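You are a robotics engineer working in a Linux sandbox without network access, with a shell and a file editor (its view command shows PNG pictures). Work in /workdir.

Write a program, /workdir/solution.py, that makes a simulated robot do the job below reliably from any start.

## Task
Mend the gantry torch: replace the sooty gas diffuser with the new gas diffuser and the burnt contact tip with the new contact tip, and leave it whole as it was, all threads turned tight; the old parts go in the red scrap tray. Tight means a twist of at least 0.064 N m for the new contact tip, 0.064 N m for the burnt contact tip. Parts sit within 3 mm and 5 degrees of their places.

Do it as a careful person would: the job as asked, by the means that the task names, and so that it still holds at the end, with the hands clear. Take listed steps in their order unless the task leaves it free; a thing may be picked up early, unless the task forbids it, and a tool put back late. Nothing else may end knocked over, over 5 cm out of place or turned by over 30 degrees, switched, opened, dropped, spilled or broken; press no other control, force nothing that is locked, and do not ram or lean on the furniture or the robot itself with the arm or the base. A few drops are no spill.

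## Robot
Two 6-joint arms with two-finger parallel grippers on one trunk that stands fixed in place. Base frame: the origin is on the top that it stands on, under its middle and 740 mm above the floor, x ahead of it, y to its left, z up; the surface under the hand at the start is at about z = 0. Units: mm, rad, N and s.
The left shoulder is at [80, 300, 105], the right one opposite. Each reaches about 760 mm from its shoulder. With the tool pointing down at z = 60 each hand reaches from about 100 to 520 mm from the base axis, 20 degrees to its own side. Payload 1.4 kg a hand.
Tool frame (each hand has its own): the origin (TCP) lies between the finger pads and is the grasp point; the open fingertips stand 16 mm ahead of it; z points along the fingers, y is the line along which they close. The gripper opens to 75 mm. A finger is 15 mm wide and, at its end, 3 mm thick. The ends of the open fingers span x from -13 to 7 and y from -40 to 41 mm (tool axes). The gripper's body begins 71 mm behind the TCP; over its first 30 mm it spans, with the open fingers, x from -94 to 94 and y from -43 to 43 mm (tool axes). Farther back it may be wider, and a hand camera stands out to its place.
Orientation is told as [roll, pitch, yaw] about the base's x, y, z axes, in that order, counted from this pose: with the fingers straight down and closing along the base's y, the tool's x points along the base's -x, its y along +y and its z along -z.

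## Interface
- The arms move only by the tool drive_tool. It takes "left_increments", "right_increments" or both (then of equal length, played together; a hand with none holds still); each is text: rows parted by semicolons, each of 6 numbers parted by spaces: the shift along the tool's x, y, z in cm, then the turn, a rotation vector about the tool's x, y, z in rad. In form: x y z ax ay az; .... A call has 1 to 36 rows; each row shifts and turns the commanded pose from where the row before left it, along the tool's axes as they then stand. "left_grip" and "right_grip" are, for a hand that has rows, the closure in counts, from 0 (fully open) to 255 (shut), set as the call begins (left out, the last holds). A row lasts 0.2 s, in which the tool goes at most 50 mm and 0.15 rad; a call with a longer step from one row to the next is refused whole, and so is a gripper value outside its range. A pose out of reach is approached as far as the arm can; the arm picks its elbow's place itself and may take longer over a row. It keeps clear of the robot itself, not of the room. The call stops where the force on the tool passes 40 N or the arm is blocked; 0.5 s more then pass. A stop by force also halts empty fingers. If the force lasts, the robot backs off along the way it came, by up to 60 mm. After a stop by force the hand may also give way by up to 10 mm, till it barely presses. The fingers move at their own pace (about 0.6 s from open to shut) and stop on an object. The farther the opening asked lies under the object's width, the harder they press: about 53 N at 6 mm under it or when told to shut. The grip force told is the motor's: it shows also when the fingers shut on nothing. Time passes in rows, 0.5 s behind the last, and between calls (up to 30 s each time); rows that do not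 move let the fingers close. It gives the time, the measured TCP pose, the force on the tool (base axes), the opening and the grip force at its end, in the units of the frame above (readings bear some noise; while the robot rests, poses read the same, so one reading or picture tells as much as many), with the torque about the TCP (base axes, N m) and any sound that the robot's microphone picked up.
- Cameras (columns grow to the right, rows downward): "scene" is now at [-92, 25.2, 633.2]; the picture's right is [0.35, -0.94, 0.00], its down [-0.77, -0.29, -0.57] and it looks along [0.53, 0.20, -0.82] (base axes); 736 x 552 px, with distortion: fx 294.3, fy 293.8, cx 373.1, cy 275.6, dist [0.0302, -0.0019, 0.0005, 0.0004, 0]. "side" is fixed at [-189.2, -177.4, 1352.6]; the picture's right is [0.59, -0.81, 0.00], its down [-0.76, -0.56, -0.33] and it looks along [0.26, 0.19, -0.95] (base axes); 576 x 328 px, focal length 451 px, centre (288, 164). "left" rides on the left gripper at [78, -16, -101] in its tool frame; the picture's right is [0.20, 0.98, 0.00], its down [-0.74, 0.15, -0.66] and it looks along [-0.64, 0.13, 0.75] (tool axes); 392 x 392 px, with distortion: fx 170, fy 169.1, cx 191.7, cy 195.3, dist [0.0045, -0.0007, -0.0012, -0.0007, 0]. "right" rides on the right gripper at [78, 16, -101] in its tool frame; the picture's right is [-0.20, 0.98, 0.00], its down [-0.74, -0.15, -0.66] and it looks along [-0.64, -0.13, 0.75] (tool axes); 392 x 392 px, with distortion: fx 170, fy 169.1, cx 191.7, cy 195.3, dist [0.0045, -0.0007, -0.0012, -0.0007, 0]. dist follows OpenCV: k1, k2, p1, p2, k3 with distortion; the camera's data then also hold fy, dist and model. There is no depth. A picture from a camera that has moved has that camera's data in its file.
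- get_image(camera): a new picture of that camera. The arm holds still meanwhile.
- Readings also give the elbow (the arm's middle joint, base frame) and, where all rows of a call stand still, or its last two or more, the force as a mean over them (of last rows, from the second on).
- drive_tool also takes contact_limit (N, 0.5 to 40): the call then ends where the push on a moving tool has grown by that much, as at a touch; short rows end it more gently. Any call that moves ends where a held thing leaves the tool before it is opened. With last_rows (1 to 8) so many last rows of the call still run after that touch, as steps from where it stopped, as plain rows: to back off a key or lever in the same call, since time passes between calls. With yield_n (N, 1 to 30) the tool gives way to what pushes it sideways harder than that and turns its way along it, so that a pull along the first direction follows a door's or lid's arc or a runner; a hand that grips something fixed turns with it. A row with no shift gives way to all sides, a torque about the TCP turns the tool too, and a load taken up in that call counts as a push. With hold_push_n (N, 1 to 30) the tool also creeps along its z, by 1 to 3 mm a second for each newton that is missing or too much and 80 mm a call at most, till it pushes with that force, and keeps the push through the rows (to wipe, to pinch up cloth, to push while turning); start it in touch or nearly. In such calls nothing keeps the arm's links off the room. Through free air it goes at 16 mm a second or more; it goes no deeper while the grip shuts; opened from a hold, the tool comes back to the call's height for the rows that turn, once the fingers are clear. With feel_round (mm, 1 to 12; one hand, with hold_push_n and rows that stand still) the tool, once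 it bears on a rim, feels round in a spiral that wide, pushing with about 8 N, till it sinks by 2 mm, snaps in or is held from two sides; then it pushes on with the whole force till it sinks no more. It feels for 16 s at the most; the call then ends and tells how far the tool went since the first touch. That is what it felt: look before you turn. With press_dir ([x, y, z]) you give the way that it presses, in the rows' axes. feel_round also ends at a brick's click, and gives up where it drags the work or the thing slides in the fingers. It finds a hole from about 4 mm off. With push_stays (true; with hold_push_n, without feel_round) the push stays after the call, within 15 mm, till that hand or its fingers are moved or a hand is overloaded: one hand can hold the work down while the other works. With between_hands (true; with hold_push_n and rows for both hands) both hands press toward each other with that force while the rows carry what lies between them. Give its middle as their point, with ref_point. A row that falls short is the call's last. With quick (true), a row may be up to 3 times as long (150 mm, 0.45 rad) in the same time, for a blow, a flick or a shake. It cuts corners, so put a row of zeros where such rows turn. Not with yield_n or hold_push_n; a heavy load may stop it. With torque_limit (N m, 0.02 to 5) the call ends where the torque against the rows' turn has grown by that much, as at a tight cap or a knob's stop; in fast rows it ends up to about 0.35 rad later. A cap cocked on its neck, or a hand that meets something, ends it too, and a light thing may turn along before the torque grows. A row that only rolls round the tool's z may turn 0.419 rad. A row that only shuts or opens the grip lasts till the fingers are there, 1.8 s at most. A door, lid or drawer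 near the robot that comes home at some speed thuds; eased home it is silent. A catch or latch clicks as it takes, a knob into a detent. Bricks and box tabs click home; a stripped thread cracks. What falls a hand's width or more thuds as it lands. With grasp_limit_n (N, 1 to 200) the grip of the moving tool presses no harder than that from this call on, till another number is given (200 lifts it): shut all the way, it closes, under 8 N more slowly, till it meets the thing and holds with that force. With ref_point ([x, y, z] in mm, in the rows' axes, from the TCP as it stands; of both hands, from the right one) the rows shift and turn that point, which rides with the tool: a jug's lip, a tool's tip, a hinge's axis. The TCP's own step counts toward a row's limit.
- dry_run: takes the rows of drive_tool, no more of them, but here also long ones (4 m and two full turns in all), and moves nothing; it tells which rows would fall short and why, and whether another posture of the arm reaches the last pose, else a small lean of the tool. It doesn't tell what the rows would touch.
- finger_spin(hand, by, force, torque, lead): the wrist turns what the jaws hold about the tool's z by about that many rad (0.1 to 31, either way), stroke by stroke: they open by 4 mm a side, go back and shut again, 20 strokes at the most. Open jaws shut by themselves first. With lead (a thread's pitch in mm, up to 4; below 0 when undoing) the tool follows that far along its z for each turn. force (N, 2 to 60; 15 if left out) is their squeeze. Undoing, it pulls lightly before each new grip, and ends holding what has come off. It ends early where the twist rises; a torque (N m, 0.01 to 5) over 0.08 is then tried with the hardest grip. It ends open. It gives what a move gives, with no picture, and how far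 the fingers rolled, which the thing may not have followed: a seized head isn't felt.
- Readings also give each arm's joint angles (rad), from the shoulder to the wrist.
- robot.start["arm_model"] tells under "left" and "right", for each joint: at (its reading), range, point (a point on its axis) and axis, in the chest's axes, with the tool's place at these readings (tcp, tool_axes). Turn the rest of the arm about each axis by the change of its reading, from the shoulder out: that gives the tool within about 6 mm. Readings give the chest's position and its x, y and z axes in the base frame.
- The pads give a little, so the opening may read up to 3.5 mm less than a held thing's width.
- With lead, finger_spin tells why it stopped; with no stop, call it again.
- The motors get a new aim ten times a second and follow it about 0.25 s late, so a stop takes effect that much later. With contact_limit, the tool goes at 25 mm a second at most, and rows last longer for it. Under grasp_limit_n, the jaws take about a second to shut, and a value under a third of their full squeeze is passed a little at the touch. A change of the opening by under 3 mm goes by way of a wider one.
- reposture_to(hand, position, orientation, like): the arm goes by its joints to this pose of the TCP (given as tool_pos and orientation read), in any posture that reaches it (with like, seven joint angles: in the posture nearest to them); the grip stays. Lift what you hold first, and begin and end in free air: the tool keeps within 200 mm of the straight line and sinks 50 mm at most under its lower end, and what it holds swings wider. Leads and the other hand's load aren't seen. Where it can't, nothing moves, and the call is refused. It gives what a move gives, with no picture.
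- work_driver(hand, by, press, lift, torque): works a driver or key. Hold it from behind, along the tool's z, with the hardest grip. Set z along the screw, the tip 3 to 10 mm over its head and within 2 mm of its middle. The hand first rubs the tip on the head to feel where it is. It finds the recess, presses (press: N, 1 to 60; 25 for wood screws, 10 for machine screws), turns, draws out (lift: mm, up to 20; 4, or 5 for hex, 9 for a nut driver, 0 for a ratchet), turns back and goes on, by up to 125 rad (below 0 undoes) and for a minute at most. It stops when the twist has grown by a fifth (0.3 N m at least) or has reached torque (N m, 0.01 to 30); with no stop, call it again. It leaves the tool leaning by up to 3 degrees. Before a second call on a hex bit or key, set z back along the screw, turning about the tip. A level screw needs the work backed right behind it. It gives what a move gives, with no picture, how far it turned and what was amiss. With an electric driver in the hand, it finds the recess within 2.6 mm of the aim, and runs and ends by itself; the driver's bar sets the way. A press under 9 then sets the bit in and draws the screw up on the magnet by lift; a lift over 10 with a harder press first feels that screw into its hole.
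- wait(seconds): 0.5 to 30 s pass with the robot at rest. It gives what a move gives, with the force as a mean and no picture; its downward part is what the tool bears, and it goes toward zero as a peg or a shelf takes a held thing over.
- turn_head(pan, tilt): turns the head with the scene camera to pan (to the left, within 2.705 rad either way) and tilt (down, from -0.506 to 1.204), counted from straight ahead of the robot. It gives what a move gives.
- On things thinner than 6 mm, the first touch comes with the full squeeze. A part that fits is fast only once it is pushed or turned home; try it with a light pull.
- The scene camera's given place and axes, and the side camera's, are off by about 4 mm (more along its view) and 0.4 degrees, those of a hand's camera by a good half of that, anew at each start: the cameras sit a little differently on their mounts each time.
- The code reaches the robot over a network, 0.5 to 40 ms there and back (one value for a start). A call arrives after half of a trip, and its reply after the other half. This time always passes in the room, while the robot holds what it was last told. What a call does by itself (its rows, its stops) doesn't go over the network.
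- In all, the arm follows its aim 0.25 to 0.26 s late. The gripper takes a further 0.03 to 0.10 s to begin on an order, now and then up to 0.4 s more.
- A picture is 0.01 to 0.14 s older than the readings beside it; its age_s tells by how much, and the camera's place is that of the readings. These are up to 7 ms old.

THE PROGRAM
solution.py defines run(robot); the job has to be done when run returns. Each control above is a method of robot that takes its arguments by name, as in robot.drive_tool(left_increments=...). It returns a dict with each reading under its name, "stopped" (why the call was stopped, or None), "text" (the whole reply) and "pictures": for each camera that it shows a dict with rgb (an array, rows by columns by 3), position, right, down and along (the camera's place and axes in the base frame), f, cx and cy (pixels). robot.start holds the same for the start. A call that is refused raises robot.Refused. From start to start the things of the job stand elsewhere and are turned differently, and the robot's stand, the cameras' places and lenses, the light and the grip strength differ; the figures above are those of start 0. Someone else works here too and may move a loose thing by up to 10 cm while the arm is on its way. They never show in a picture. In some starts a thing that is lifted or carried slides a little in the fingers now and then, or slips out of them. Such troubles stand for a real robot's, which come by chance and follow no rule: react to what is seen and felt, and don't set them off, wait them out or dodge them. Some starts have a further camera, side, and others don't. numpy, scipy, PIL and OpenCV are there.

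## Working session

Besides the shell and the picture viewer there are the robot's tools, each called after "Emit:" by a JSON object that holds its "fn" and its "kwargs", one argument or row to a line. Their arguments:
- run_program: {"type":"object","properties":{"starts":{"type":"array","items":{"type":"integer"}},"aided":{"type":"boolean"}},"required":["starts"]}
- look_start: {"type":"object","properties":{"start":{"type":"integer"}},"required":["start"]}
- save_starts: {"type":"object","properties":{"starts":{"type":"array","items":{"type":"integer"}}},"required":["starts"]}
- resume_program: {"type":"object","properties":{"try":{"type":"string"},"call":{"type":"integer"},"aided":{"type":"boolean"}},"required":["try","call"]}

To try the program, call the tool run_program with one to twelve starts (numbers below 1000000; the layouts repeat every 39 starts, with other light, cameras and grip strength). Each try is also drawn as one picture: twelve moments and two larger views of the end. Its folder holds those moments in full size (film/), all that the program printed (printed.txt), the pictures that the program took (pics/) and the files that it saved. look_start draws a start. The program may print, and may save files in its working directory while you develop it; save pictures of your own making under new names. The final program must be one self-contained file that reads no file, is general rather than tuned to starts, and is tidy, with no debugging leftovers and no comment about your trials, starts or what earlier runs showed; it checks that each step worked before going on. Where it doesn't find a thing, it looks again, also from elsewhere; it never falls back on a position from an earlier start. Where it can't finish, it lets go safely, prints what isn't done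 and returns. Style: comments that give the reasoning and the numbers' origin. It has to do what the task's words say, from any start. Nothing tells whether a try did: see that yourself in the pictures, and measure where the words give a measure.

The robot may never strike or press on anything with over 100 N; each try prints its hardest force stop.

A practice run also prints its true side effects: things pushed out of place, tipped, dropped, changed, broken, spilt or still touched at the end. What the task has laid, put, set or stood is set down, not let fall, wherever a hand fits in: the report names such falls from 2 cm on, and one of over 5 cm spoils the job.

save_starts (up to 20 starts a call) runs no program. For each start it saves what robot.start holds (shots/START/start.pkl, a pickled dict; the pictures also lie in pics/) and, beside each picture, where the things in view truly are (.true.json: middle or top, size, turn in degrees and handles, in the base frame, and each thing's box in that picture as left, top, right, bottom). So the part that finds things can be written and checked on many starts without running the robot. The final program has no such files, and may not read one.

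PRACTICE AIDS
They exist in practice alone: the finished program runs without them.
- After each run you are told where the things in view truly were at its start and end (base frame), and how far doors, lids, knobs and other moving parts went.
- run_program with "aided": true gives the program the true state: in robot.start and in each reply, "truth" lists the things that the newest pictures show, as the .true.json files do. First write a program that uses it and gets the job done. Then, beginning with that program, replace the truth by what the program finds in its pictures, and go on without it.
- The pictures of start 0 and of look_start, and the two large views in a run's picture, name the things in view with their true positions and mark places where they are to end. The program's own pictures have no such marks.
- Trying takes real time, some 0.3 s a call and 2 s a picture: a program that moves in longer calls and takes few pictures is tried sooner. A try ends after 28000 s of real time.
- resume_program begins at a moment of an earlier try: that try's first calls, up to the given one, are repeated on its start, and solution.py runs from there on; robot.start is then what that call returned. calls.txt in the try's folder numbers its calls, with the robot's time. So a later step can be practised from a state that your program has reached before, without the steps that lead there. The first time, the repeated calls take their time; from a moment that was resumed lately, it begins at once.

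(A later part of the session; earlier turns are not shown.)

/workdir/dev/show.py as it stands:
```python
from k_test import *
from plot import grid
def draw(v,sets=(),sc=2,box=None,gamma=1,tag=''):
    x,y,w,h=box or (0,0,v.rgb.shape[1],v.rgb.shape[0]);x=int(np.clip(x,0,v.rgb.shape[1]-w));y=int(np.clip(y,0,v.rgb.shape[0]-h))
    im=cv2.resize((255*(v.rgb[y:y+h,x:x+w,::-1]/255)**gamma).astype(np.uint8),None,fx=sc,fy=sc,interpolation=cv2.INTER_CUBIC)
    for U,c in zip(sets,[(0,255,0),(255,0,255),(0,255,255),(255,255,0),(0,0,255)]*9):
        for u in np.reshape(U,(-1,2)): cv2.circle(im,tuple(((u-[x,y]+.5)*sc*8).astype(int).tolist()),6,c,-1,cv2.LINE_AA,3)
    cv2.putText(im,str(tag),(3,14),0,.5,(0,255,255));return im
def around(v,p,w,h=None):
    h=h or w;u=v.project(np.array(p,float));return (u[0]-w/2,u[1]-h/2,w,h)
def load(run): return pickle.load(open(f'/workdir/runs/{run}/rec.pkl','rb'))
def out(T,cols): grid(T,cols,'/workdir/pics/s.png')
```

```bash
cd /workdir/dev && cat k_job.py; cat t28.py; cat t7.py | head -40
```

```text
from k_cell import *

# ---------------------------------------------------------------------------
# Handling the parts
# ---------------------------------------------------------------------------

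# Where a part's axis crosses the pads (tool frame). A lying tip is too thin for the deep grip;
# the corner grip is for one that stands close against something.
DEEP_GRIP, SHALLOW_GRIP, CORNER_GRIP = np.array([(-1, 0, 8), (1, 0, 12.5), (-2, 0, 11.5)])
# The fingers' angle to the part's axis, best first. A lean of 0.28 keeps the wrist off its
# limit. A lying part is held slantwise, so that the hand is still above it once it is upright.
UPRIGHT_LEANS = (0.28, 0.42, 0.15, 0.56, 0.7, 0.85, 1.0)
CORNER_LEANS = (0.72, 0.85)  # from 0.7 on, the fingers' slanting edge stays behind their tips
RAISING_LEANS = (1.05, 1.2, 1.35)
LYING_LEANS = (-1.3, 1.85, -1.1, 2.0, 2.15, 1.35, 2.3)
SLACKS = (9, 3)  # mm; friction's lead puts the command up to 8 mm beyond the hand
GRIP_FORCE = 30  # N; the nozzle's O-rings take 12 N to pull

Way = namedtuple("Way", "cost spin hand hover")
Plan = namedtuple("Plan", "cost arm held opening way arc", defaults=[()])


class Replan(Trouble):
    """A closer look has shown a thing to lie otherwise; its new place is known."""


def about_axis(angle):
    return pose(rotation=turn(UP * angle))


def grips_on(part, leans, point=DEEP_GRIP):
    """A part's poses in the tool frame."""
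    return [inverse(hand_at(part.grip * UP, 0, lean) @ pose(-point)) for lean in leans]


class Handler(Cell):
    def ways(self, room, part, frame, held, opening, twist=0.0, empty=False):
        """The ways to hold a part at `frame`, spun about its axis, each with a hover pose to
        come from; cheapest first. With `twist`, the hand must be free to turn that much more;
        with `empty`, it comes and goes without the part."""
        shut = hand_spheres(room.arm.name, part.width)
        both = np.vstack([shut, hand_spheres(room.arm.name, opening)])
        on_torch = frame[2, 3] > 50
        # Where the part already lies, it can't be in the way of anything.
        counts = [not on_torch and (frame is not part.frame or room.gaps(sphere[None]).min() > 0)
                  for sphere in part.spheres(frame)]
        spheres = np.vstack([both, part.spheres(held)[counts]])
        ways = []
        for spin in HEADINGS:
            hand = frame @ about_axis(spin) @ inverse(held)
            if abs(hand[2, 1]) > 0.12:  # the jaws stay level
                continue
            # A part that has slid deep between the fingers can be let go a little above its place.
            cost = room.cost(hand if on_torch or frame is part.frame else raised(hand, 3), spheres)
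            if twist and np.isfinite(cost):
                cost += 0.3 * room.cost(about_axis(twist) @ hand, spheres)
            if not np.isfinite(cost):
                continue
            if on_torch:  # straight up, till the part and the open fingers are clear of the rest
                exits = [(0.0, UP * (97 if part is self.nozzle and not empty else 48))]
            else:  # straight up, or back along the fingers and up
                exits = [(back + (75 - length) / 5, length * unit(UP - back * hand[:3, 2]))
                         for back in (0, 0.5, 1.7) for length in (75, 50)]
            best = np.inf, None
            for extra, away in exits:
                if extra < best[0]:
                    extra += np.mean([room.cost(pose(share * away) @ hand, spheres) for share in (0.25, 0.55, 1)])
                    best = min(best, (extra, away), key=lambda entry: entry[0])
            if best[1] is not None:
                ways.append(Way(cost + best[0], spin, hand, pose(best[1]) @ hand))
        return sorted(ways, key=lambda way: way.cost)

    def plans(self, part, grips, goals, twist=0.0):
        """The ways to take a part so that it can be brought to one of goals(arm), cheapest first."""
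        plans, rooms = [], [self.room(arm, part) for arm in self.arms]
        for rank, held in enumerate(grips):
            for room in rooms:
                for opening, narrow in (part.width + 18, 0), (part.width + 9, 6):
                    picks = self.ways(room, part, part.frame, held, opening)
                    if picks:
                        break
                places = picks and next(filter(None, (self.ways(room, part, goal, held, part.width + 10, twist)
                                                      for goal in goals(room.arm))), None)
                for pick in picks if places else ():
                    # The nozzle is to keep its turn, so it wants the same spin at both ends.
                    place = min(way.cost + 15 * (part is self.nozzle and way.spin != pick.spin) for way in places)
                    blind = (20 * sum(room.hides(part.centre, hand) for hand in (pick.hover, pick.hand))
                             + 7 * (not room.shows_plate(pick.hover)))
                    plans.append(Plan(pick.cost + place + narrow + blind * (not part.mounted) + 4 * rank,
                                      room.arm, held, opening, pick))
            if rank and len(plans) > 3 and min(plan.cost for plan in plans) < 4 * rank + 16:
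                break
        return sorted(plans, key=lambda plan: plan.cost)

    def approach(self, part, plans):
        """Brings an open hand to the hover pose of the first plan that the robot allows."""
        for slack, plan in product(SLACKS, plans[:15]):
            if any(arm is not plan.arm and not is_parked(arm) for arm in self.arms):
                self.park()
            if abs(plan.arm.opening - plan.opening) > 2:
                plan.arm.jaws(plan.opening)
            if self.travel(plan.arm, plan.way.hover, *plan.arc[::-1], plan.way.hand, slack=slack):
                return plan
        raise Trouble(f"no hand gets at the {part.name}")

    def shut_on(self, arm, part, force=GRIP_FORCE):
        arm.jaws(0, force)
        self.check_grip(arm, part)

    def check_grip(self, arm, part):
        if not arm.holds(part):
            raise Trouble(f"the {part.name} is not in the fingers")

    def lift(self, arm, part, hover, stride=12.0):
        """Takes a gripped part away; from here on it counts as the arm's load."""
        held = inverse(arm.hand) @ part.frame
        # The pads have centred it and set it parallel to themselves.
        axis = unit(held[:3, 2] * [1, 0, 1])
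        arm.held = pose(carry(held, part.grip * UP) * [1, 0, 1] - part.grip * axis,
                        np.c_[np.cross(LEFTWARD, axis), LEFTWARD, axis])
        arm.load, part.frame, part.mounted = part, None, False
        self.taken_from = heading_of(arm.hand)
        arm.move(hover, stride=stride, free=False)
        self.check_grip(arm, part)

    def measure_load(self, arm, view):
        """Fits the held part's place between the pads. It may have slid farther than one fit
        reaches, so fits start from several places along its axis. The nozzle's O-rings may also
        have tilted it; a picture tells that to some 0.05 rad, so it is believed from 0.09 rad on."""
        part, before = arm.load, arm.hand @ arm.held
        fits = [part.fit_outline(view, arm, before @ pose(slid * UP), (0.7, 0.4, 2.5, 0.005, 0.005))
                for slid in (0, -4, -8, -12, 4)]
        merits = [agreeing * (0.2 + self.share_seen(view, part, frame)) for frame, agreeing in fits]
        frame, agreeing = fits[np.argmax(merits * np.array([1.25, 1, 1, 1, 1]))]
        if part is self.nozzle:
            tilted, more = part.fit_outline(view, arm, frame, (1.0, 0.4, 3.0, 0.005, 0.1))
            if norm(tilted[:3, 2] - before[:3, 2]) > 0.09:
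                frame, agreeing = tilted, more
        self.fitted = step_of(inverse(before) @ frame), agreeing  # dev
        if agreeing > 15:
            arm.held = inverse(arm.hand) @ frame

    def pick_up(self, part, plans):
        """Takes a loose part. It is looked for again from the hover pose and from just above it,
        since only there the arm's errors cancel, and since someone may have moved it."""
        plan = self.approach(part, plans)
        arm, planned = plan.arm, part.frame
        away = plan.way.hover[:3, 3] - plan.way.hand[:3, 3]
        near = np.clip((part.length - part.grip + 16 if part.standing else 30) / away[2], 0.35, 0.8)

        def aim():
            change = part.frame @ inverse(planned)
            if norm(part.centre - carry(planned, part.middle)) > 20 or norm(turn_of(change[:3, :3])) > 0.4:
                raise Replan(f"the {part.name} lies otherwise than it seemed")
            return change @ plan.way.hand

        def insist(there):
            if not there:
                part.refuted.append(part.centre)
                part.frame = None
                raise Trouble(f"the {part.name} is no longer there")

        insist(self.sees(self.look(arm), part, arm))
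        arm.move(pose(near * away) @ aim(), stride=10.0)
        view = self.look(arm)
        if unit(view.eye - part.centre)[2] > STEEP_SIGHT:
            self.sees(view, part, arm)
        insist(self.share_seen(view, part, part.frame) > 0.1)  # the fingers may hide most of it
        # At a lying part the fingertips end on the bench, and stick there; so they are trimmed above it.
        hand, short = aim(), 0 if part.standing else 5
        arm.move(pose(short * away / away[2]) @ hand, stride=10.0)
        arm.settle(raised(hand, short), 0.8, carry(plan.held, part.grip * UP), height=1.0)
        if short:
            arm.move(hand, stride=3.0, free=False)
        self.shut_on(arm, part)
        self.lift(arm, part, pose(away) @ arm.hand)
        return arm

    def take_off(self, part, plans):
        """Pulls the nozzle or a diffuser off the torch."""
        plan = self.approach(part, plans)
        arm, way = plan.arm, plan.way
        self.look(arm)
        self.grip_on_torch(arm, part, way.hand, plan.held)
        self.lift(arm, part, way.hover)
        if arm.hand[2, 3] < way.hover[2, 3] - 8:
            raise Trouble(f"the {part.name} does not come off")
        return arm

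    def grip_on_torch(self, arm, part, hand, held, force=GRIP_FORCE):
        arm.move(hand, stride=10.0)
        arm.settle(hand, 0.7, carry(held, part.grip * UP))
        try:
            self.shut_on(arm, part, force)
        except Trouble:
            part.mounted, part.frame = False, None
            raise

    def bring(self, arm, goals, twist=0.0, count=1):
        """Carries the load to hover over one of the goal frames; gives the frame, the way and a view."""
        part, room = arm.load, self.room(arm)
        goals = iter(goals)
        while True:
            batch = [goal for _, goal in zip(range(count), goals)]
            if not batch:
                raise Trouble(f"the {part.name} can't be brought to its place")
            options = [(way.cost + 15 * (part is self.nozzle and abs(wrapped(way.spin - self.taken_from)) > 0.15), goal, way)
                       for goal in batch for way in self.ways(room, part, goal, arm.held, part.width + 10, twist)]
            for slack, (_, goal, way) in product(SLACKS, sorted(options, key=lambda option: option[0])[:8]):
                if self.travel(arm, way.hover, way.hand, slack=slack):
                    self.check_grip(arm, part)
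                    view = self.look(arm)
                    self.measure_load(arm, view)
                    return goal, way, view

    def let_go(self, arm, part, away):
        """Lets the joints' push fall off, opens and withdraws."""
        arm.follow([arm.link], free=False)
        arm.jaws(part.width + 13)
        arm.load = None
        arm.move(pose(away) @ arm.hand, stride=12.0)

    def set_down(self, arm, goal, way):
        """Lowers the load onto a level. The aim lies 3 mm deeper, for the arm's errors; the
        soft joints make a light touch of it."""
        part = arm.load
        hand = goal @ about_axis(way.spin) @ inverse(arm.held)
        arm.move(raised(hand, 12), stride=12.0)
        arm.move(raised(hand, -3), stride=4.0, free=False)
        self.check_grip(arm, part)
        part.frame, part.votes = pose((arm.hand @ arm.held)[:3, 3] * FLAT + goal[2, 3] * UP, goal[:3, :3]), 0
        self.let_go(arm, part, way.hover[:3, 3] - way.hand[:3, 3])

    def spots_for(self, arm, part, postures, count=6):
        for spot in self.free_spots(arm, part)[:3 * count:3]:
            for posture in postures:
                yield pose(spot - carry(posture, part.middle) * FLAT) @ posture

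    def put_aside(self, arm):
        part = arm.load
        self.set_down(arm, *self.bring(arm, self.spots_for(arm, part, part.postures[:1] + part.postures[1::3]))[:2])

    def stages(self, part, grips, goals, twist):
        """Frames on open bench from which a part can go straight to its goal, best first."""
        now, scored = part.frame, []
        postures = part.postures[:1] if part.standing else part.postures[1::3]
        for frame in [frame for arm in self.arms for frame in self.spots_for(arm, part, postures, 2)]:
            part.frame = frame
            scored += [(plan.cost, frame) for plan in self.plans(part, grips[:3], goals, twist)[:1]]
        part.frame = now
        return [frame for _, frame in sorted(scored, key=lambda entry: entry[0])]

    def fetch(self, part, goals, upright=True, twist=0.0):
        """Gets a loose part into a hand that can bring it to one of goals(arm). Where no grip
        suits both places, the part is first laid out on open bench."""
        for _ in range(5):
            self.park()
            if part.standing:
                grips = level = grips_on(part, UPRIGHT_LEANS) + grips_on(part, CORNER_LEANS, CORNER_GRIP)
            else:
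                point = DEEP_GRIP if part.width > 15 else SHALLOW_GRIP
                level = grips_on(part, LYING_LEANS, point)
                grips = grips_on(part, RAISING_LEANS, point) if upright else level
            try:
                plans = self.plans(part, grips, goals, twist)
                if plans:
                    return self.pick_up(part, plans)
                stages = self.stages(part, grips, goals, twist)
                plans = self.plans(part, level, lambda arm: stages)
                if not plans:  # perhaps it lies otherwise than it seemed
                    if not self.confirm(part, []):
                        self.search(part)
                    continue
                arm = self.pick_up(part, plans)
                self.set_down(arm, *self.bring(arm, stages, count=8)[:2])
            except Replan:
                self.rise()
        raise Trouble(f"no good grip on the {part.name} is found")

    def rise(self):
        """Takes any hand that is down among things straight up."""
        for arm in self.arms:
            if not (is_parked(arm) and arm.in_step):
                hand = arm.hand
                over_torch = norm(hand[:2, 3]) < 40
                top = (222 if arm.load is self.nozzle else 175) if over_torch else 95
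                for height in np.arange(top - hand[2, 3], 5, -15):
                    if in_range(arm.angles_for(raised(hand, height))):
                        arm.move(raised(hand, height), stride=12.0, free=False)
                        break
                if not arm.in_step:
                    arm.get_in_step()
from k_steps import *
from show import *
np.set_printoptions(precision=2,suppress=True,linewidth=220)
L=load('053_start160')
for i in 42,43,44,57:
    v=unrec(L[i]);T=tones(v)
    ax=np.array([np.cos(np.radians(-149)),np.sin(np.radians(-149)),0])
    for along_ in -5,13:
        u=v.project(np.array([-178,41,6.])+along_*ax).round().astype(int)
        w=12 if i!=57 else 7
        print(i,along_)
        for t in T:print('  ',t[u[1],u[0]-w:u[0]+w])
# offline planning on all layouts, from the true places
from k_steps import *
from cam import start,truth
import sys,time
np.set_printoptions(precision=1,suppress=True,linewidth=170)
def make(s):
    class R:start=start(s)
    t=truth(s);j=Job(R);N=np.array(t['long copper nozzle']['centre'])*FLAT;j.base=pose(-N);j.fixtures=TORCH+robot_solids(j.base)
    for a in j.arms:a.shoulder=j.base@a.shoulder_in_base;a.link=PARKED[a.name].copy();a.errors*=0
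    L=t['leaflet'];r=turn(UP*np.radians(L['yaw']+90));f=pose(np.array(L['centre'])*FLAT-N-96.5*r[:,0],r@turn(LEFTWARD*.35))
    j.leaflet=[Solid(f@pose(80*AHEAD),-10,288,(80,210),6)];j.tray.frame=pose((-10,300,0));j.rack.frame=pose((30,-220,0))
    for p,n in((j.new_tip,'new contact tip'),(j.new_diffuser,'new gas diffuser')):
        c=np.array(t[n]['centre'])-N
        if t[n]['tilt']:
            d={1:-10,4:214,8:-7}[s];p.frame=spun(p.postures[1],np.zeros(3),np.radians(d));p.frame[:2,3]+=(c-p.centre)[:2]
        else:p.frame=pose(c*FLAT+UP*(8 if c[2]>25 else 0))
    v=View(R.start['pictures']['scene'],j.base@given_pose(R.start['pictures']['scene']));v.rgb[:]=(170,132,98);j.overview=v
    return j
def d(pl):
    if not pl:return 'NONE'
    p=pl[0];ax=p.held[:3,2];return '%s%d/%.2f/%d%s'%(p.arm.name[0],np.degrees(p.way.spin),np.arctan2(-ax[0],-ax[2]),p.cost,'x%d'%len(p.arc) if len(p.arc) else '')
if __name__=='__main__':
  for s in map(int,sys.argv[1:]):
    t0=time.time();j=make(s);o=[]
    p=j.nozzle;pl=j.plans(p,grips_on(p,UPRIGHT_LEANS[:4]),lambda a:j.spots_for(a,p,[pose()]));o.append(d(pl));p.frame=next(j.spots_for(pl[0].arm,p,[pose()]));p.mounted=False;o.append(p.frame[:2,3].astype(int))
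    p=j.old_tip;o.append(d(j.turning_plans(p,1,lambda a:j.tray_spots(a,p))));p.frame=None;p.mounted=False
    p=j.old_diffuser;o.append(d(j.plans(p,grips_on(p,UPRIGHT_LEANS[:4]),lambda a:j.tray_spots(a,p))));p.frame=None;p.mounted=False
    for p,tw in((j.new_diffuser,0),(j.new_tip,FIRST_TWIST),(j.nozzle,0)):
        g=lambda a:[p.home];le=grips_on(p,UPRIGHT_LEANS)+grips_on(p,CORNER_LEANS,CORNER_GRIP) if p.standing else grips_on(p,RAISING_LEANS,SHALLOW_GRIP);pl=j.plans(p,le,g,tw);o.append('|'+d(pl))
        if not pl:
            st=j.stages(p,le,g,tw);o.append('stage%d '%len(st)+d(j.plans(p,le if p.standing else grips_on(p,LYING_LEANS,SHALLOW_GRIP),lambda a:st)))
        p.frame=raised(p.home,p.play);p.mounted=True
        if p is j.new_tip:o.append(d(j.turning_plans(p,-1)))
    o.append(d(j.plans(p,grips_on(p,(.15,.28,.42)),lambda a:[p.home])))
    print(s,*o,'%ds'%(time.time()-t0),flush=True)
```

```bash
cd /workdir/dev && cat k_steps.py
```

```text
from k_job import *

# ---------------------------------------------------------------------------
# The job
# ---------------------------------------------------------------------------

HOLDER_TOP, HOLDER_RADIUS = 101.0, 6.5
PITCH = 1.0  # mm; a right-hand thread of four turns
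FIRST_TWIST = -np.radians(45)
# Places to try for an opening, in steps along and across the hand's heading. The camera
# measures a held part well across its line of sight, less well along it.
HOPS = [(0, 0), (0, 0), (1, 0), (-1, 0), (0, 0), (2, 0), (-2, 0), (0, 1), (0, -1),
        (1, 1), (-1, -1), (1, -1), (-1, 1), (3, 0), (-3, 0)]
HOP = 1.7  # mm; the chamfers catch a part from about 1.4 mm off
# Squeezed with 22 N, the hexagon slips round in the pads near 0.3 N m, which spares the
# thread. The twist is read to about 0.03 N m, so one that reads 0.17 N m over the joints'
# friction is well above the 0.064 N m that are asked.
TIGHTENING_FORCE, TIGHT_TWIST = 22, 0.17


class Job(Handler):
    # -- threads

    def turning_plans(self, part, way_round, goals=None):
        """Plans whose arc turns the tip by two flats, or by one where there is no room for that."""
        plans, opening = [], part.width + 17
        for rank, held in enumerate(grips_on(part, (0.28, 0.42, 0.18))):
            for arm in self.arms:
                room = self.room(arm, part)
                ways = {way.spin: way for way in self.ways(room, part, part.frame, held, opening)}
                stranded = goals and not any(self.ways(room, part, goal, held, opening) for goal in goals(arm))
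                for first, steps in np.ndindex(len(HEADINGS), 9):
                    arc = [ways.get(HEADINGS[(first + way_round * i) % len(HEADINGS)]) for i in range(steps + 1)]
                    if steps in (4, 8) and all(arc):
                        cost = np.mean([way.cost for way in arc]) + 3 * rank + 25 * (steps == 4) + 60 * bool(stranded)
                        plans.append(Plan(cost, arm, held, opening, arc[0], [way.hand for way in arc]))
        return sorted(plans, key=lambda plan: plan.cost)

    def holds_fast(self, arm):
        """A light pull: a thread keeps the hand within a millimetre, else it rises by 4 to 8."""
        arm.follow([arm.link], free=False)
        before = arm.hand
        arm.move(raised(before, 8), stride=4.0, free=False)
        self.rose = arm.hand[2, 3] - before[2, 3]  # dev
        return arm.hand[2, 3] - before[2, 3] < 2.8

    def swing_back(self, plan, arc):
        plan.arm.jaws(plan.opening)
        plan.arm.move(*arc[::-1], stride=35.0)

    def unscrew(self, part, goals):
        """Turns the tip out stroke by stroke, and ends holding it."""
        plan = self.approach(part, self.turning_plans(part, 1, goals))
        arm, planned = plan.arm, part.frame[2, 3]
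        gain = PITCH * (len(plan.arc) - 1) / len(HEADINGS)
        for stroke in range(int(8 * PITCH / gain)):
            arc = [raised(hand, part.frame[2, 3] - planned) for hand in plan.arc]
            if stroke % 4 == 0:
                self.look(arm)
            self.grip_on_torch(arm, part, arc[0], plan.held)
            arm.move(*[raised(hand, gain) for hand in arc[1:]], stride=35.0, free=False)
            part.frame = raised(part.frame, min(gain, part.seat + part.play - part.frame[2, 3]))
            if part.frame[2, 3] > part.seat + 2.5:
                held = inverse(arm.hand) @ part.frame
                if not self.holds_fast(arm):
                    part.frame = arm.hand @ held
                    self.lift(arm, part, raised(arc[-1], 45))
                    return arm
            arm.follow([arm.link], free=False)
            self.swing_back(plan, arc[:-1])
        raise Trouble(f"the {part.name} does not come out")

    def tighten(self, part):
        """Turns the tip in until two strokes in a row meet the twist of its seat."""
        plan = self.approach(part, self.turning_plans(part, -1))
        arm, planned, felt = plan.arm, part.frame[2, 3], 0
        gain = PITCH * (len(plan.arc) - 1) / len(HEADINGS)

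        def twist_at(hand):
            arm.move(hand, stride=35.0, free=False)
            return arm.reply[arm.name + "_ft_torque"][2]

        self.look(arm)
        arm.move(plan.arc[0], stride=10.0)
        friction = max(np.mean([twist_at(hand) for hand in plan.arc[1:]]), 0.03)  # with open jaws
        self.friction = friction  # dev
        self.swing_back(plan, plan.arc[:-1])
        for stroke in range(int(8 * PITCH / gain)):
            arc = [raised(hand, part.frame[2, 3] - planned) for hand in plan.arc]
            if stroke % 4 == 3:
                self.look(arm)
            overdue = stroke * gain > part.play + 1  # then the pads may be slipping early
            self.grip_on_torch(arm, part, arc[0], plan.held, TIGHTENING_FORCE * (1.6 if overdue else 1))
            self.twists = []  # dev
            if part.frame[2, 3] > part.seat + 1.2:
                step = len(arc) - 1
                arm.move(*[raised(hand, -1.5) for hand in arc[1:]], stride=35.0, free=False)
            else:  # the twist shows for some 20 degrees before the hexagon slips; it is read every 15
                for step in range(1, len(arc)):
                    twist = twist_at(raised(arc[step], -1.5)) - friction
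                    self.twists.append(round(twist, 2))  # dev
                    if twist > TIGHT_TWIST:
                        break
                felt = felt + 1 if twist > TIGHT_TWIST else 0
            part.frame = raised(part.frame, max(-gain, part.seat - part.frame[2, 3]))
            if felt == 2:
                arm.jaws(plan.opening)
                arm.move(raised(arm.hand, 45), stride=12.0)
                return arm
            self.swing_back(plan, arc[:step])
        raise Trouble(f"the {part.name} does not get tight")

    # -- putting parts on

    def foot_height(self, arm):
        return (arm.hand @ arm.held)[2, 3]

    def tries(self, arm, entry, depth, twist=0.0):
        """Brings the load over the torch and lowers it at one place after another, aiming
        `depth` below the height `entry` at which it may catch. Yields each time, with the
        hand's pose for its foot at height 0."""
        part = arm.load
        _, way, _ = self.bring(arm, [part.home], twist)
        clear = max(entry, *(other.seat + other.length for other in self.things if other.mounted), HOLDER_TOP) + 5
        for count, offset in enumerate(HOPS):
            if count in (5, 10):  # it may have slid since it was measured
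                arm.move(raised(arm.hand, way.hover[2, 3] - arm.hand[2, 3]), stride=10.0)
                self.measure_load(arm, self.look(arm))
            hand = about_axis(way.spin) @ pose((*HOP * np.array(offset), 0)) @ inverse(arm.held)
            if count % 5 == 0:
                arm.move(raised(hand, clear), stride=10.0)
                self.look(arm)
                arm.settle(raised(hand, clear), 0.8, arm.held[:3, 3])
            arm.move(raised(hand, entry + 4), stride=10.0)
            arm.settle(raised(hand, entry + 4), 0.5, arm.held[:3, 3], height=1.2)
            arm.move(raised(hand, entry - depth), stride=3.0, free=False)
            self.check_grip(arm, part)
            stopped_at = self.foot_height(arm)
            yield hand
            if count < 2 and abs(stopped_at - entry) < 4:
                # It stood on the rim, whose height is known. That tells where it sits along the
                # camera's line of sight (doubt 2 mm; the height is felt to 0.5 mm).
                sight = unit(carry(arm.held, part.middle) - arm.mount[:3, 3])
                rise = sight @ hand[2, :3]
                arm.held = pose(sight * (entry - stopped_at) * rise / (rise**2 + (0.5 / 2) ** 2)) @ arm.held
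            arm.move(raised(arm.hand, entry + 5 - self.foot_height(arm)), stride=4.0, free=False)
        raise Trouble(f"the {part.name} does not go on")

    def leave_mounted(self, arm):
        part = arm.load
        part.mounted, part.frame = True, raised(part.home, part.play)
        self.let_go(arm, part, 55 * UP)

    def slide_on(self, arm, entry):
        """Slides the diffuser or the nozzle down the torch until it rests."""
        part = arm.load
        rest, jams = part.seat + part.play, 0
        for hand in self.tries(arm, entry, 8):
            if self.foot_height(arm) < entry - 2.8:  # on the rim it reads within 2 mm of the rim's height
                arm.move(raised(hand, rest - 3), stride=4.0, free=False)
                if self.foot_height(arm) < rest + 5:
                    return self.leave_mounted(arm)
                jams += 1
                if jams == 4:  # it is held aslant, and wants a fresh grip
                    raise Trouble(f"the {part.name} jams on the way down")

    def start_thread(self, arm):
        """Sets the tip into the holder and turns it, until a pull shows that the thread has it."""
        for hand in self.tries(arm, HOLDER_TOP, 7, FIRST_TWIST):
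            if norm((arm.hand @ arm.held - hand @ arm.held)[:2, 3]) > 3.2:
                continue  # it has skidded along the rim
            arm.move(*[about_axis(FIRST_TWIST * i / 3) @ raised(hand, HOLDER_TOP - 7) for i in (1, 2, 3)], free=False)
            if self.holds_fast(arm):
                return self.leave_mounted(arm)

    def press_home(self, part):
        """Takes a fresh, centred grip and presses the nozzle over its O-rings. The joints give,
        so the aim goes ever deeper: one step beyond the snap, or to twice the rings' force."""
        # Under a lean of more than 0.28, the wrist gives enough to cock the nozzle.
        leans, opening = (0.15, 0.22, 0.28, 0.35, 0.42), part.width + 18
        plans = [Plan(way.cost + 100 * max(lean - 0.28, 0), arm, held, opening, way)
                 for lean, held in zip(leans, grips_on(part, leans)) for arm in self.arms
                 for way in self.ways(self.room(arm, part), part, part.frame, held, opening, empty=True)]
        plan = self.approach(part, sorted(plans, key=lambda plan: plan.cost))
        arm, hand = plan.arm, plan.way.hand
        self.look(arm)
        self.grip_on_torch(arm, part, hand, plan.held, 40)
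        snapped = False
        for depth in range(14, 50, 5):
            arm.move(raised(hand, -depth), stride=4.0, free=False)
            if snapped or arm.reply[arm.name + "_ft_force"][2] > 24:
                break
            snapped = "snap" in arm.reply["text"]
        snapped = snapped or "snap" in arm.reply["text"]
        self.let_go(arm, part, 55 * UP)
        return arm, snapped

    # -- the steps; each takes up from wherever an earlier go at it ended

    def locate(self, part):
        """Brings the knowledge of the bench up to date, and finds the part if it is lost."""
        if part.frame is not None:
            self.survey()
            return
        try:
            self.search(part, self.lost_over_torch)
        except Trouble:
            if part is not self.old_diffuser or self.nozzle.mounted:
                raise
            self.uncover(part)

    def uncover(self, part):
        """The diffuser sits loose inside the nozzle, which can take it along to the bench and
        then stands over it. So the nozzle is set somewhere else."""
        self.locate(self.nozzle)
        arm = self.fetch(self.nozzle, lambda arm: self.spots_for(arm, self.nozzle, [pose()]))
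        part.frame = pose((arm.hand @ arm.held)[:3, 3] * FLAT)  # keeps that place free
        try:
            self.put_aside(arm)
        finally:
            part.frame = None
        self.search(part)

    def check_on_torch(self, arm, part, expected):
        share = self.share_seen(self.look(arm), part, part.frame if expected else part.home)
        self.share = share  # dev
        if (share > 0.5) != expected:
            part.mounted, part.frame = False, None
            raise Trouble(f"the {part.name} is {'not' if expected else 'still'} on the torch")

    def holder_bare(self, view):
        """Whether the holder's brass shows (coolness under -0.4) where the diffuser (over 0.2) would hide it."""
        front = unit(view.eye * FLAT) * HOLDER_RADIUS
        points = [turn(UP * angle) @ front + height * UP for angle in (-0.6, 0, 0.6) for height in (83, 87, 91, 95)]
        self.cool = map_coordinates(tones(view)[1], view.project(points).T[::-1], order=1).mean()  # dev
        return map_coordinates(tones(view)[1], view.project(points).T[::-1], order=1).mean() < -0.1

    def take_nozzle_off(self):
        """The loose diffuser can wedge in the nozzle and come along, only to drop out on the way.
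        Then the nozzle goes back on, which strings the diffuser on the tip again, for a fresh pull."""
        part, pulls = self.nozzle, 0
        self.locate(part)
        while part.mounted:
            plans = self.plans(part, grips_on(part, UPRIGHT_LEANS[:4]), lambda arm: self.spots_for(arm, part, [pose()]))
            arm, pulls = self.take_off(part, plans), pulls + 1
            view = self.look(arm)
            self.measure_load(arm, view)
            short = self.old_tip.seat + self.old_tip.length + 15 - self.foot_height(arm)
            if short > 0:  # it has slid in the fingers, and would catch on the tip
                arm.move(raised(arm.hand, short), stride=10.0, free=False)
            if pulls < 3 and self.holder_bare(view):
                self.slide_on(arm, self.old_diffuser.seat + self.old_diffuser.length)
            else:
                self.put_aside(arm)
                self.search(part)

    def tray_spots(self, arm, part):
        """Places in the tray for a part, standing or lying as it is now."""
        frame = arm.hand @ arm.held if arm.load is part else part.frame
        return [self.tray.frame @ pose((0, y, Tray.FLOOR) - carry(posture, part.middle) * FLAT) @ posture
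                for y in (-30, 30, 0) for posture in (part.postures[:1] if frame[2, 2] > 0.7 else part.postures[1::6])]

    def scrap(self, part):
        self.locate(part)
        if self.tray.frame is None:
            self.search(self.tray)
        if self.in_tray(part):
            return

        def goals(arm):
            return self.tray_spots(arm, part)

        if not part.mounted:
            arm = self.fetch(part, goals, upright=False)
        elif part is self.old_tip:
            arm = self.unscrew(part, goals)
        else:
            arm = self.take_off(part, self.plans(part, grips_on(part, UPRIGHT_LEANS[:4]), goals))
        for _ in range(4):
            goal, way, view = self.bring(arm, goals(arm), count=len(goals(arm)))
            expected = self.tray.frame
            if not self.sees(view, self.tray, arm):
                self.search(self.tray)
            elif norm((self.tray.frame - expected)[:3, 3]) < 8:
                break
        else:
            raise Trouble("the scrap tray is not where it seemed")
        self.set_down(arm, goal, way)
        self.check_scrapped(arm, part)

    def check_scrapped(self, arm, part):
        view = self.look(arm)
        floor = painted(view, [Solid(pose(part.frame[:3, 3]), 0, 10, radius=40).outline()])
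        size = painted(view, [carry(part.frame, piece) for piece in part.pieces]).sum()
        share = (soot(*tones(view)) * floor * self.shown(view, arm, part)).sum() / size
        self.share = share  # dev
        if share < 0.2:
            part.frame = None
            raise Trouble(f"the {part.name} is not seen in the tray")

    def fit_diffuser(self):
        part = self.new_diffuser
        self.locate(part)
        if not part.mounted:
            arm = self.fetch(part, lambda arm: [part.home])
            self.slide_on(arm, HOLDER_TOP)
            self.check_on_torch(arm, part, True)

    def fit_tip(self):
        part = self.new_tip
        self.locate(part)
        if not part.mounted:
            self.start_thread(self.fetch(part, lambda arm: [part.home], twist=FIRST_TWIST))
            self.park()
        self.check_on_torch(self.tighten(part), part, True)

    def fit_nozzle(self):
        part = self.nozzle
        self.locate(part)
        if not part.mounted:
            self.slide_on(self.fetch(part, lambda arm: [part.home]), self.new_diffuser.seat + self.new_diffuser.length)
            self.park()
        arm, snapped = self.press_home(part)
        frame, agreeing = part.fit_outline(self.look(arm), arm, raised(part.home, 3), (0.5, 0.5, 6, 0.01, 0.01))
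        self.fitted = step_of(inverse(part.home) @ frame), agreeing  # dev
        proud = max(frame[2, 3] - part.seat, 0)  # a picture tells it to some 2 mm
        part.frame = raised(part.home, proud)
        if agreeing < 30:
            self.check_on_torch(arm, part, True)
        if proud > (5 if snapped else 2.5):
            raise Trouble("the nozzle is not home")

    def finish(self):
        """A last look at the bench, in case someone has taken the scrap out again."""
        self.scrap(self.old_tip)
        self.scrap(self.old_diffuser)
        self.park()

    def recover(self):
        """After trouble: whatever is still held is set down, and the arms are parked."""
        if self.base is None:
            return
        reply = self.robot.wait(seconds=1.5)  # jaws that have lost their part are shut by then
        for arm in self.arms:
            arm.take(reply)
            near_torch = norm(arm.hand[:2, 3]) < 40
            if not is_parked(arm):
                self.lost_over_torch = near_torch
                arm.troubled.append(arm.link)
            if arm.load and not arm.holds(arm.load):
                arm.load = None
            if not arm.load and arm.opening < 40 and (near_torch or arm.hand[2, 3] < 60):
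                arm.jaws(arm.opening + 14)
        self.rise()
        self.park()
        for arm in self.arms:
            if arm.load:
                self.put_aside(arm)
        self.park()

    def prepare(self):
        if self.base is None:
            self.set_up()
        for arm in self.arms:
            if not arm.calibrated:
                self.calibrate(arm)
        for thing in self.tray, self.new_tip, self.new_diffuser:
            if thing.frame is None:
                self.search(thing)

    def attempt(self, name, step):
        for count in range(6):
            try:
                if count:
                    self.recover()
                step()
                return True
            except (Trouble, self.robot.Refused) as trouble:
                print(f"Trouble in the step '{name}': {trouble}")
        return False

    def run(self):
        self.lost_over_torch = False
        steps = [("find the torch, the tray and the new parts", self.prepare),
                 ("take the nozzle off", self.take_nozzle_off),
                 ("put the burnt contact tip in the scrap tray", lambda: self.scrap(self.old_tip)),
                 ("put the sooty gas diffuser in the scrap tray", lambda: self.scrap(self.old_diffuser)),
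                 ("fit the new gas diffuser", self.fit_diffuser),
                 ("screw the new contact tip in tight", self.fit_tip),
                 ("put the nozzle back on", self.fit_nozzle),
                 ("check the scrap and take the hands clear", self.finish)]
        for index, (name, step) in enumerate(steps):
            if not self.attempt(name, step):
                self.attempt("let go safely", self.recover)
                print("Not done:", "; ".join(name for name, _ in steps[index:]))
                return
        print("The torch is mended.")
```

```bash
cd /workdir/dev && time python3 t10.py "new contact" 53_160:42,43,44,46,57,62 -v
```

```text
53_160 #0 head lying-149 fit0.71 err[ 2.7  0.9 -0.5] votes 0.72/0.66/up0.40
53_160 #2 right lying-149 fit0.90 err[-0.8 -0.7 -0.5] votes 1.18/1.09/up0.49
53_160 #3 right lying-149 fit0.84 err[ 0.6 -0.6 -0.5] votes 1.35/1.26/up0.54
53_160 #5 left lying-149 fit0.83 err[ 1.5  0.5 -0.5] votes 1.43/1.32/up0.58
53_160 #6 left lying-149 fit0.90 err[-1.7 -1.7 -0.5] votes 1.53/1.44/up0.69
53_160 #7 head lying-149 fit0.79 err[ 2.5  0.8 -0.5] votes 1.48/1.38/up0.74
53_160 #8 right lying-149 fit0.95 err[-0.1  0.6 -0.5] votes 1.51/1.43/up0.89
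53_160 #9 right lying-149 fit0.96 err[-0.3  0.3 -0.5] votes 1.57/1.51/up0.87
53_160 #11 head lying-149 fit0.80 err[ 2.3  0.7 -0.5] votes 1.50/1.40/up0.83
53_160 #12 head lying-149 fit0.80 err[ 2.2  0.7 -0.5] votes 1.47/1.35/up0.81
53_160 #15 head lying-149 fit0.79 err[ 2.5  0.8 -0.5] votes 1.44/1.33/up0.81
53_160 #16 right lying-149 fit0.89 err[-0.5 -1.3 -0.5] votes 1.53/1.43/up0.82
53_160 #17 right lying-149 fit0.88 err[-0.3 -1.2 -0.5] votes 1.56/1.46/up0.84
53_160 #20 head lying-149 fit0.79 err[ 2.5  0.8 -0.5] votes 1.49/1.39/up0.82
53_160 #21 right lying29 fit0.76 err[ 0.3  1.2 -0.5] votes 1.25/1.25/up0.92
53_160 #24 head lying-149 fit0.80 err[ 2.1  0.7 -0.5] votes 1.34/1.28/up0.85
53_160 #25 right lying-140 fit0.83 err[ 0.1  0.7 -0.5] votes 0.83/0.76/up0.24
53_160 #26 right lying-140 fit0.85 err[-0.4  2.5 -0.5] votes 0.85/0.77/up0.21
53_160 #27 right lying-140 fit0.89 err[ 1.6 -0.5 -0.5] votes 1.04/1.03/up0.67
53_160 #28 right lying29 fit0.78 err[ 0.4  1.3 -0.5] votes 1.12/1.06/up0.86
53_160 #30 head lying-149 fit0.80 err[ 2.2  0.7 -0.5] votes 1.25/1.21/up0.82
53_160 #36 head lying-149 fit0.78 err[ 2.5  0.8 -0.5] votes 1.33/1.26/up0.81
53_160 #37 right lying-149 fit0.93 err[ 0.3 -0.8 -0.5] votes 1.52/1.44/up1.05
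53_160 #38 right lying-149 fit0.92 err[ 0.5 -0.7 -0.5] votes 1.60/1.50/up1.16
53_160 #40 right NO
53_160 #41 head lying-149 fit0.68 err[ 2.2  0.7 -0.5] votes 0.68/0.66/up0.42
53_160 #42 right lying29 fit0.67 err[-2.3 -0.1 -0.5] votes 0.92/0.90/up0.46
53_160 #43 left lying29 fit0.65 err[ 3.4  1.8 -0.5] votes 1.03/1.01/up0.57
53_160 #44 left lying-149 fit0.79 err[ 1.   0.  -0.5] votes 1.22/1.20/up0.62
53_160 #45 right lying-149 fit0.65 err[-2.7 -0.7 -0.5] votes 1.18/1.18/up0.56
53_160 #46 right lying29 fit0.71 err[-3.1 -1.3 -0.5] votes 1.22/1.20/up0.60
53_160 #47 left lying-149 fit0.79 err[ 2.7  0.6 -0.5] votes 1.32/1.31/up0.66
53_160 #48 right lying-149 fit0.71 err[-2.7 -0.6 -0.5] votes 1.28/1.28/up0.59
53_160 #49 right lying29 fit0.68 err[-3.1 -1.  -0.5] votes 1.24/1.21/up0.57
53_160 #50 head lying-149 fit0.75 err[ 2.1  0.6 -0.5] votes 1.27/1.27/up0.70
53_160 #51 right lying29 fit0.66 err[-2.2 -0.3 -0.5] votes 1.21/1.19/up0.60
53_160 #52 left lying-149 fit0.80 err[ 2.7  0.6 -0.5] votes 1.32/1.32/up0.67
53_160 #53 right lying29 fit0.63 err[-3.4 -0.3 -0.5] votes 1.21/1.19/up0.58
53_160 #54 left lying29 fit0.75 err[ 4.2  1.5 -0.5] votes 1.28/1.26/up0.69
53_160 #55 left lying-149 fit0.80 err[-0.4 -0.7 -0.5] votes 1.35/1.30/up0.66
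53_160 #56 right NO
53_160 #57 head lying-149 fit0.75 err[ 2.2  0.6 -0.5] votes 1.35/1.31/up0.74
53_160 #60 left lying-149 fit0.82 err[ 0.1 -1.7 -0.5] votes 1.24/1.21/up0.81
53_160 #61 left lying-149 fit0.88 err[-2.3 -2.1 -0.5] votes 1.41/1.34/up0.82
53_160 #62 right lying-149 fit0.63 err[-3.7 -0.7 -0.5] votes 1.26/1.25/up0.67
53_160 #63 head lying-149 fit0.76 err[ 2.3  0.7 -0.5] votes 1.31/1.28/up0.75
53_160 #66 head lying-149 fit0.76 err[ 2.1  0.7 -0.5] votes 1.33/1.30/up0.79
53_160 #69 left lying-149 fit0.97 err[-1.2 -1.3 -0.5] votes 1.56/1.45/up0.82
53_160 #70 left lying-149 fit0.94 err[-1.1 -1.8 -0.5] votes 1.64/1.53/up0.81
53_160 #71 right lying-149 fit0.67 err[-4.6 -1.6 -0.5] votes 1.41/1.38/up0.73
53_160 good 0 [0. 0.]
real	0m16.809s
user	0m16.600s
sys	0m0.594s
```

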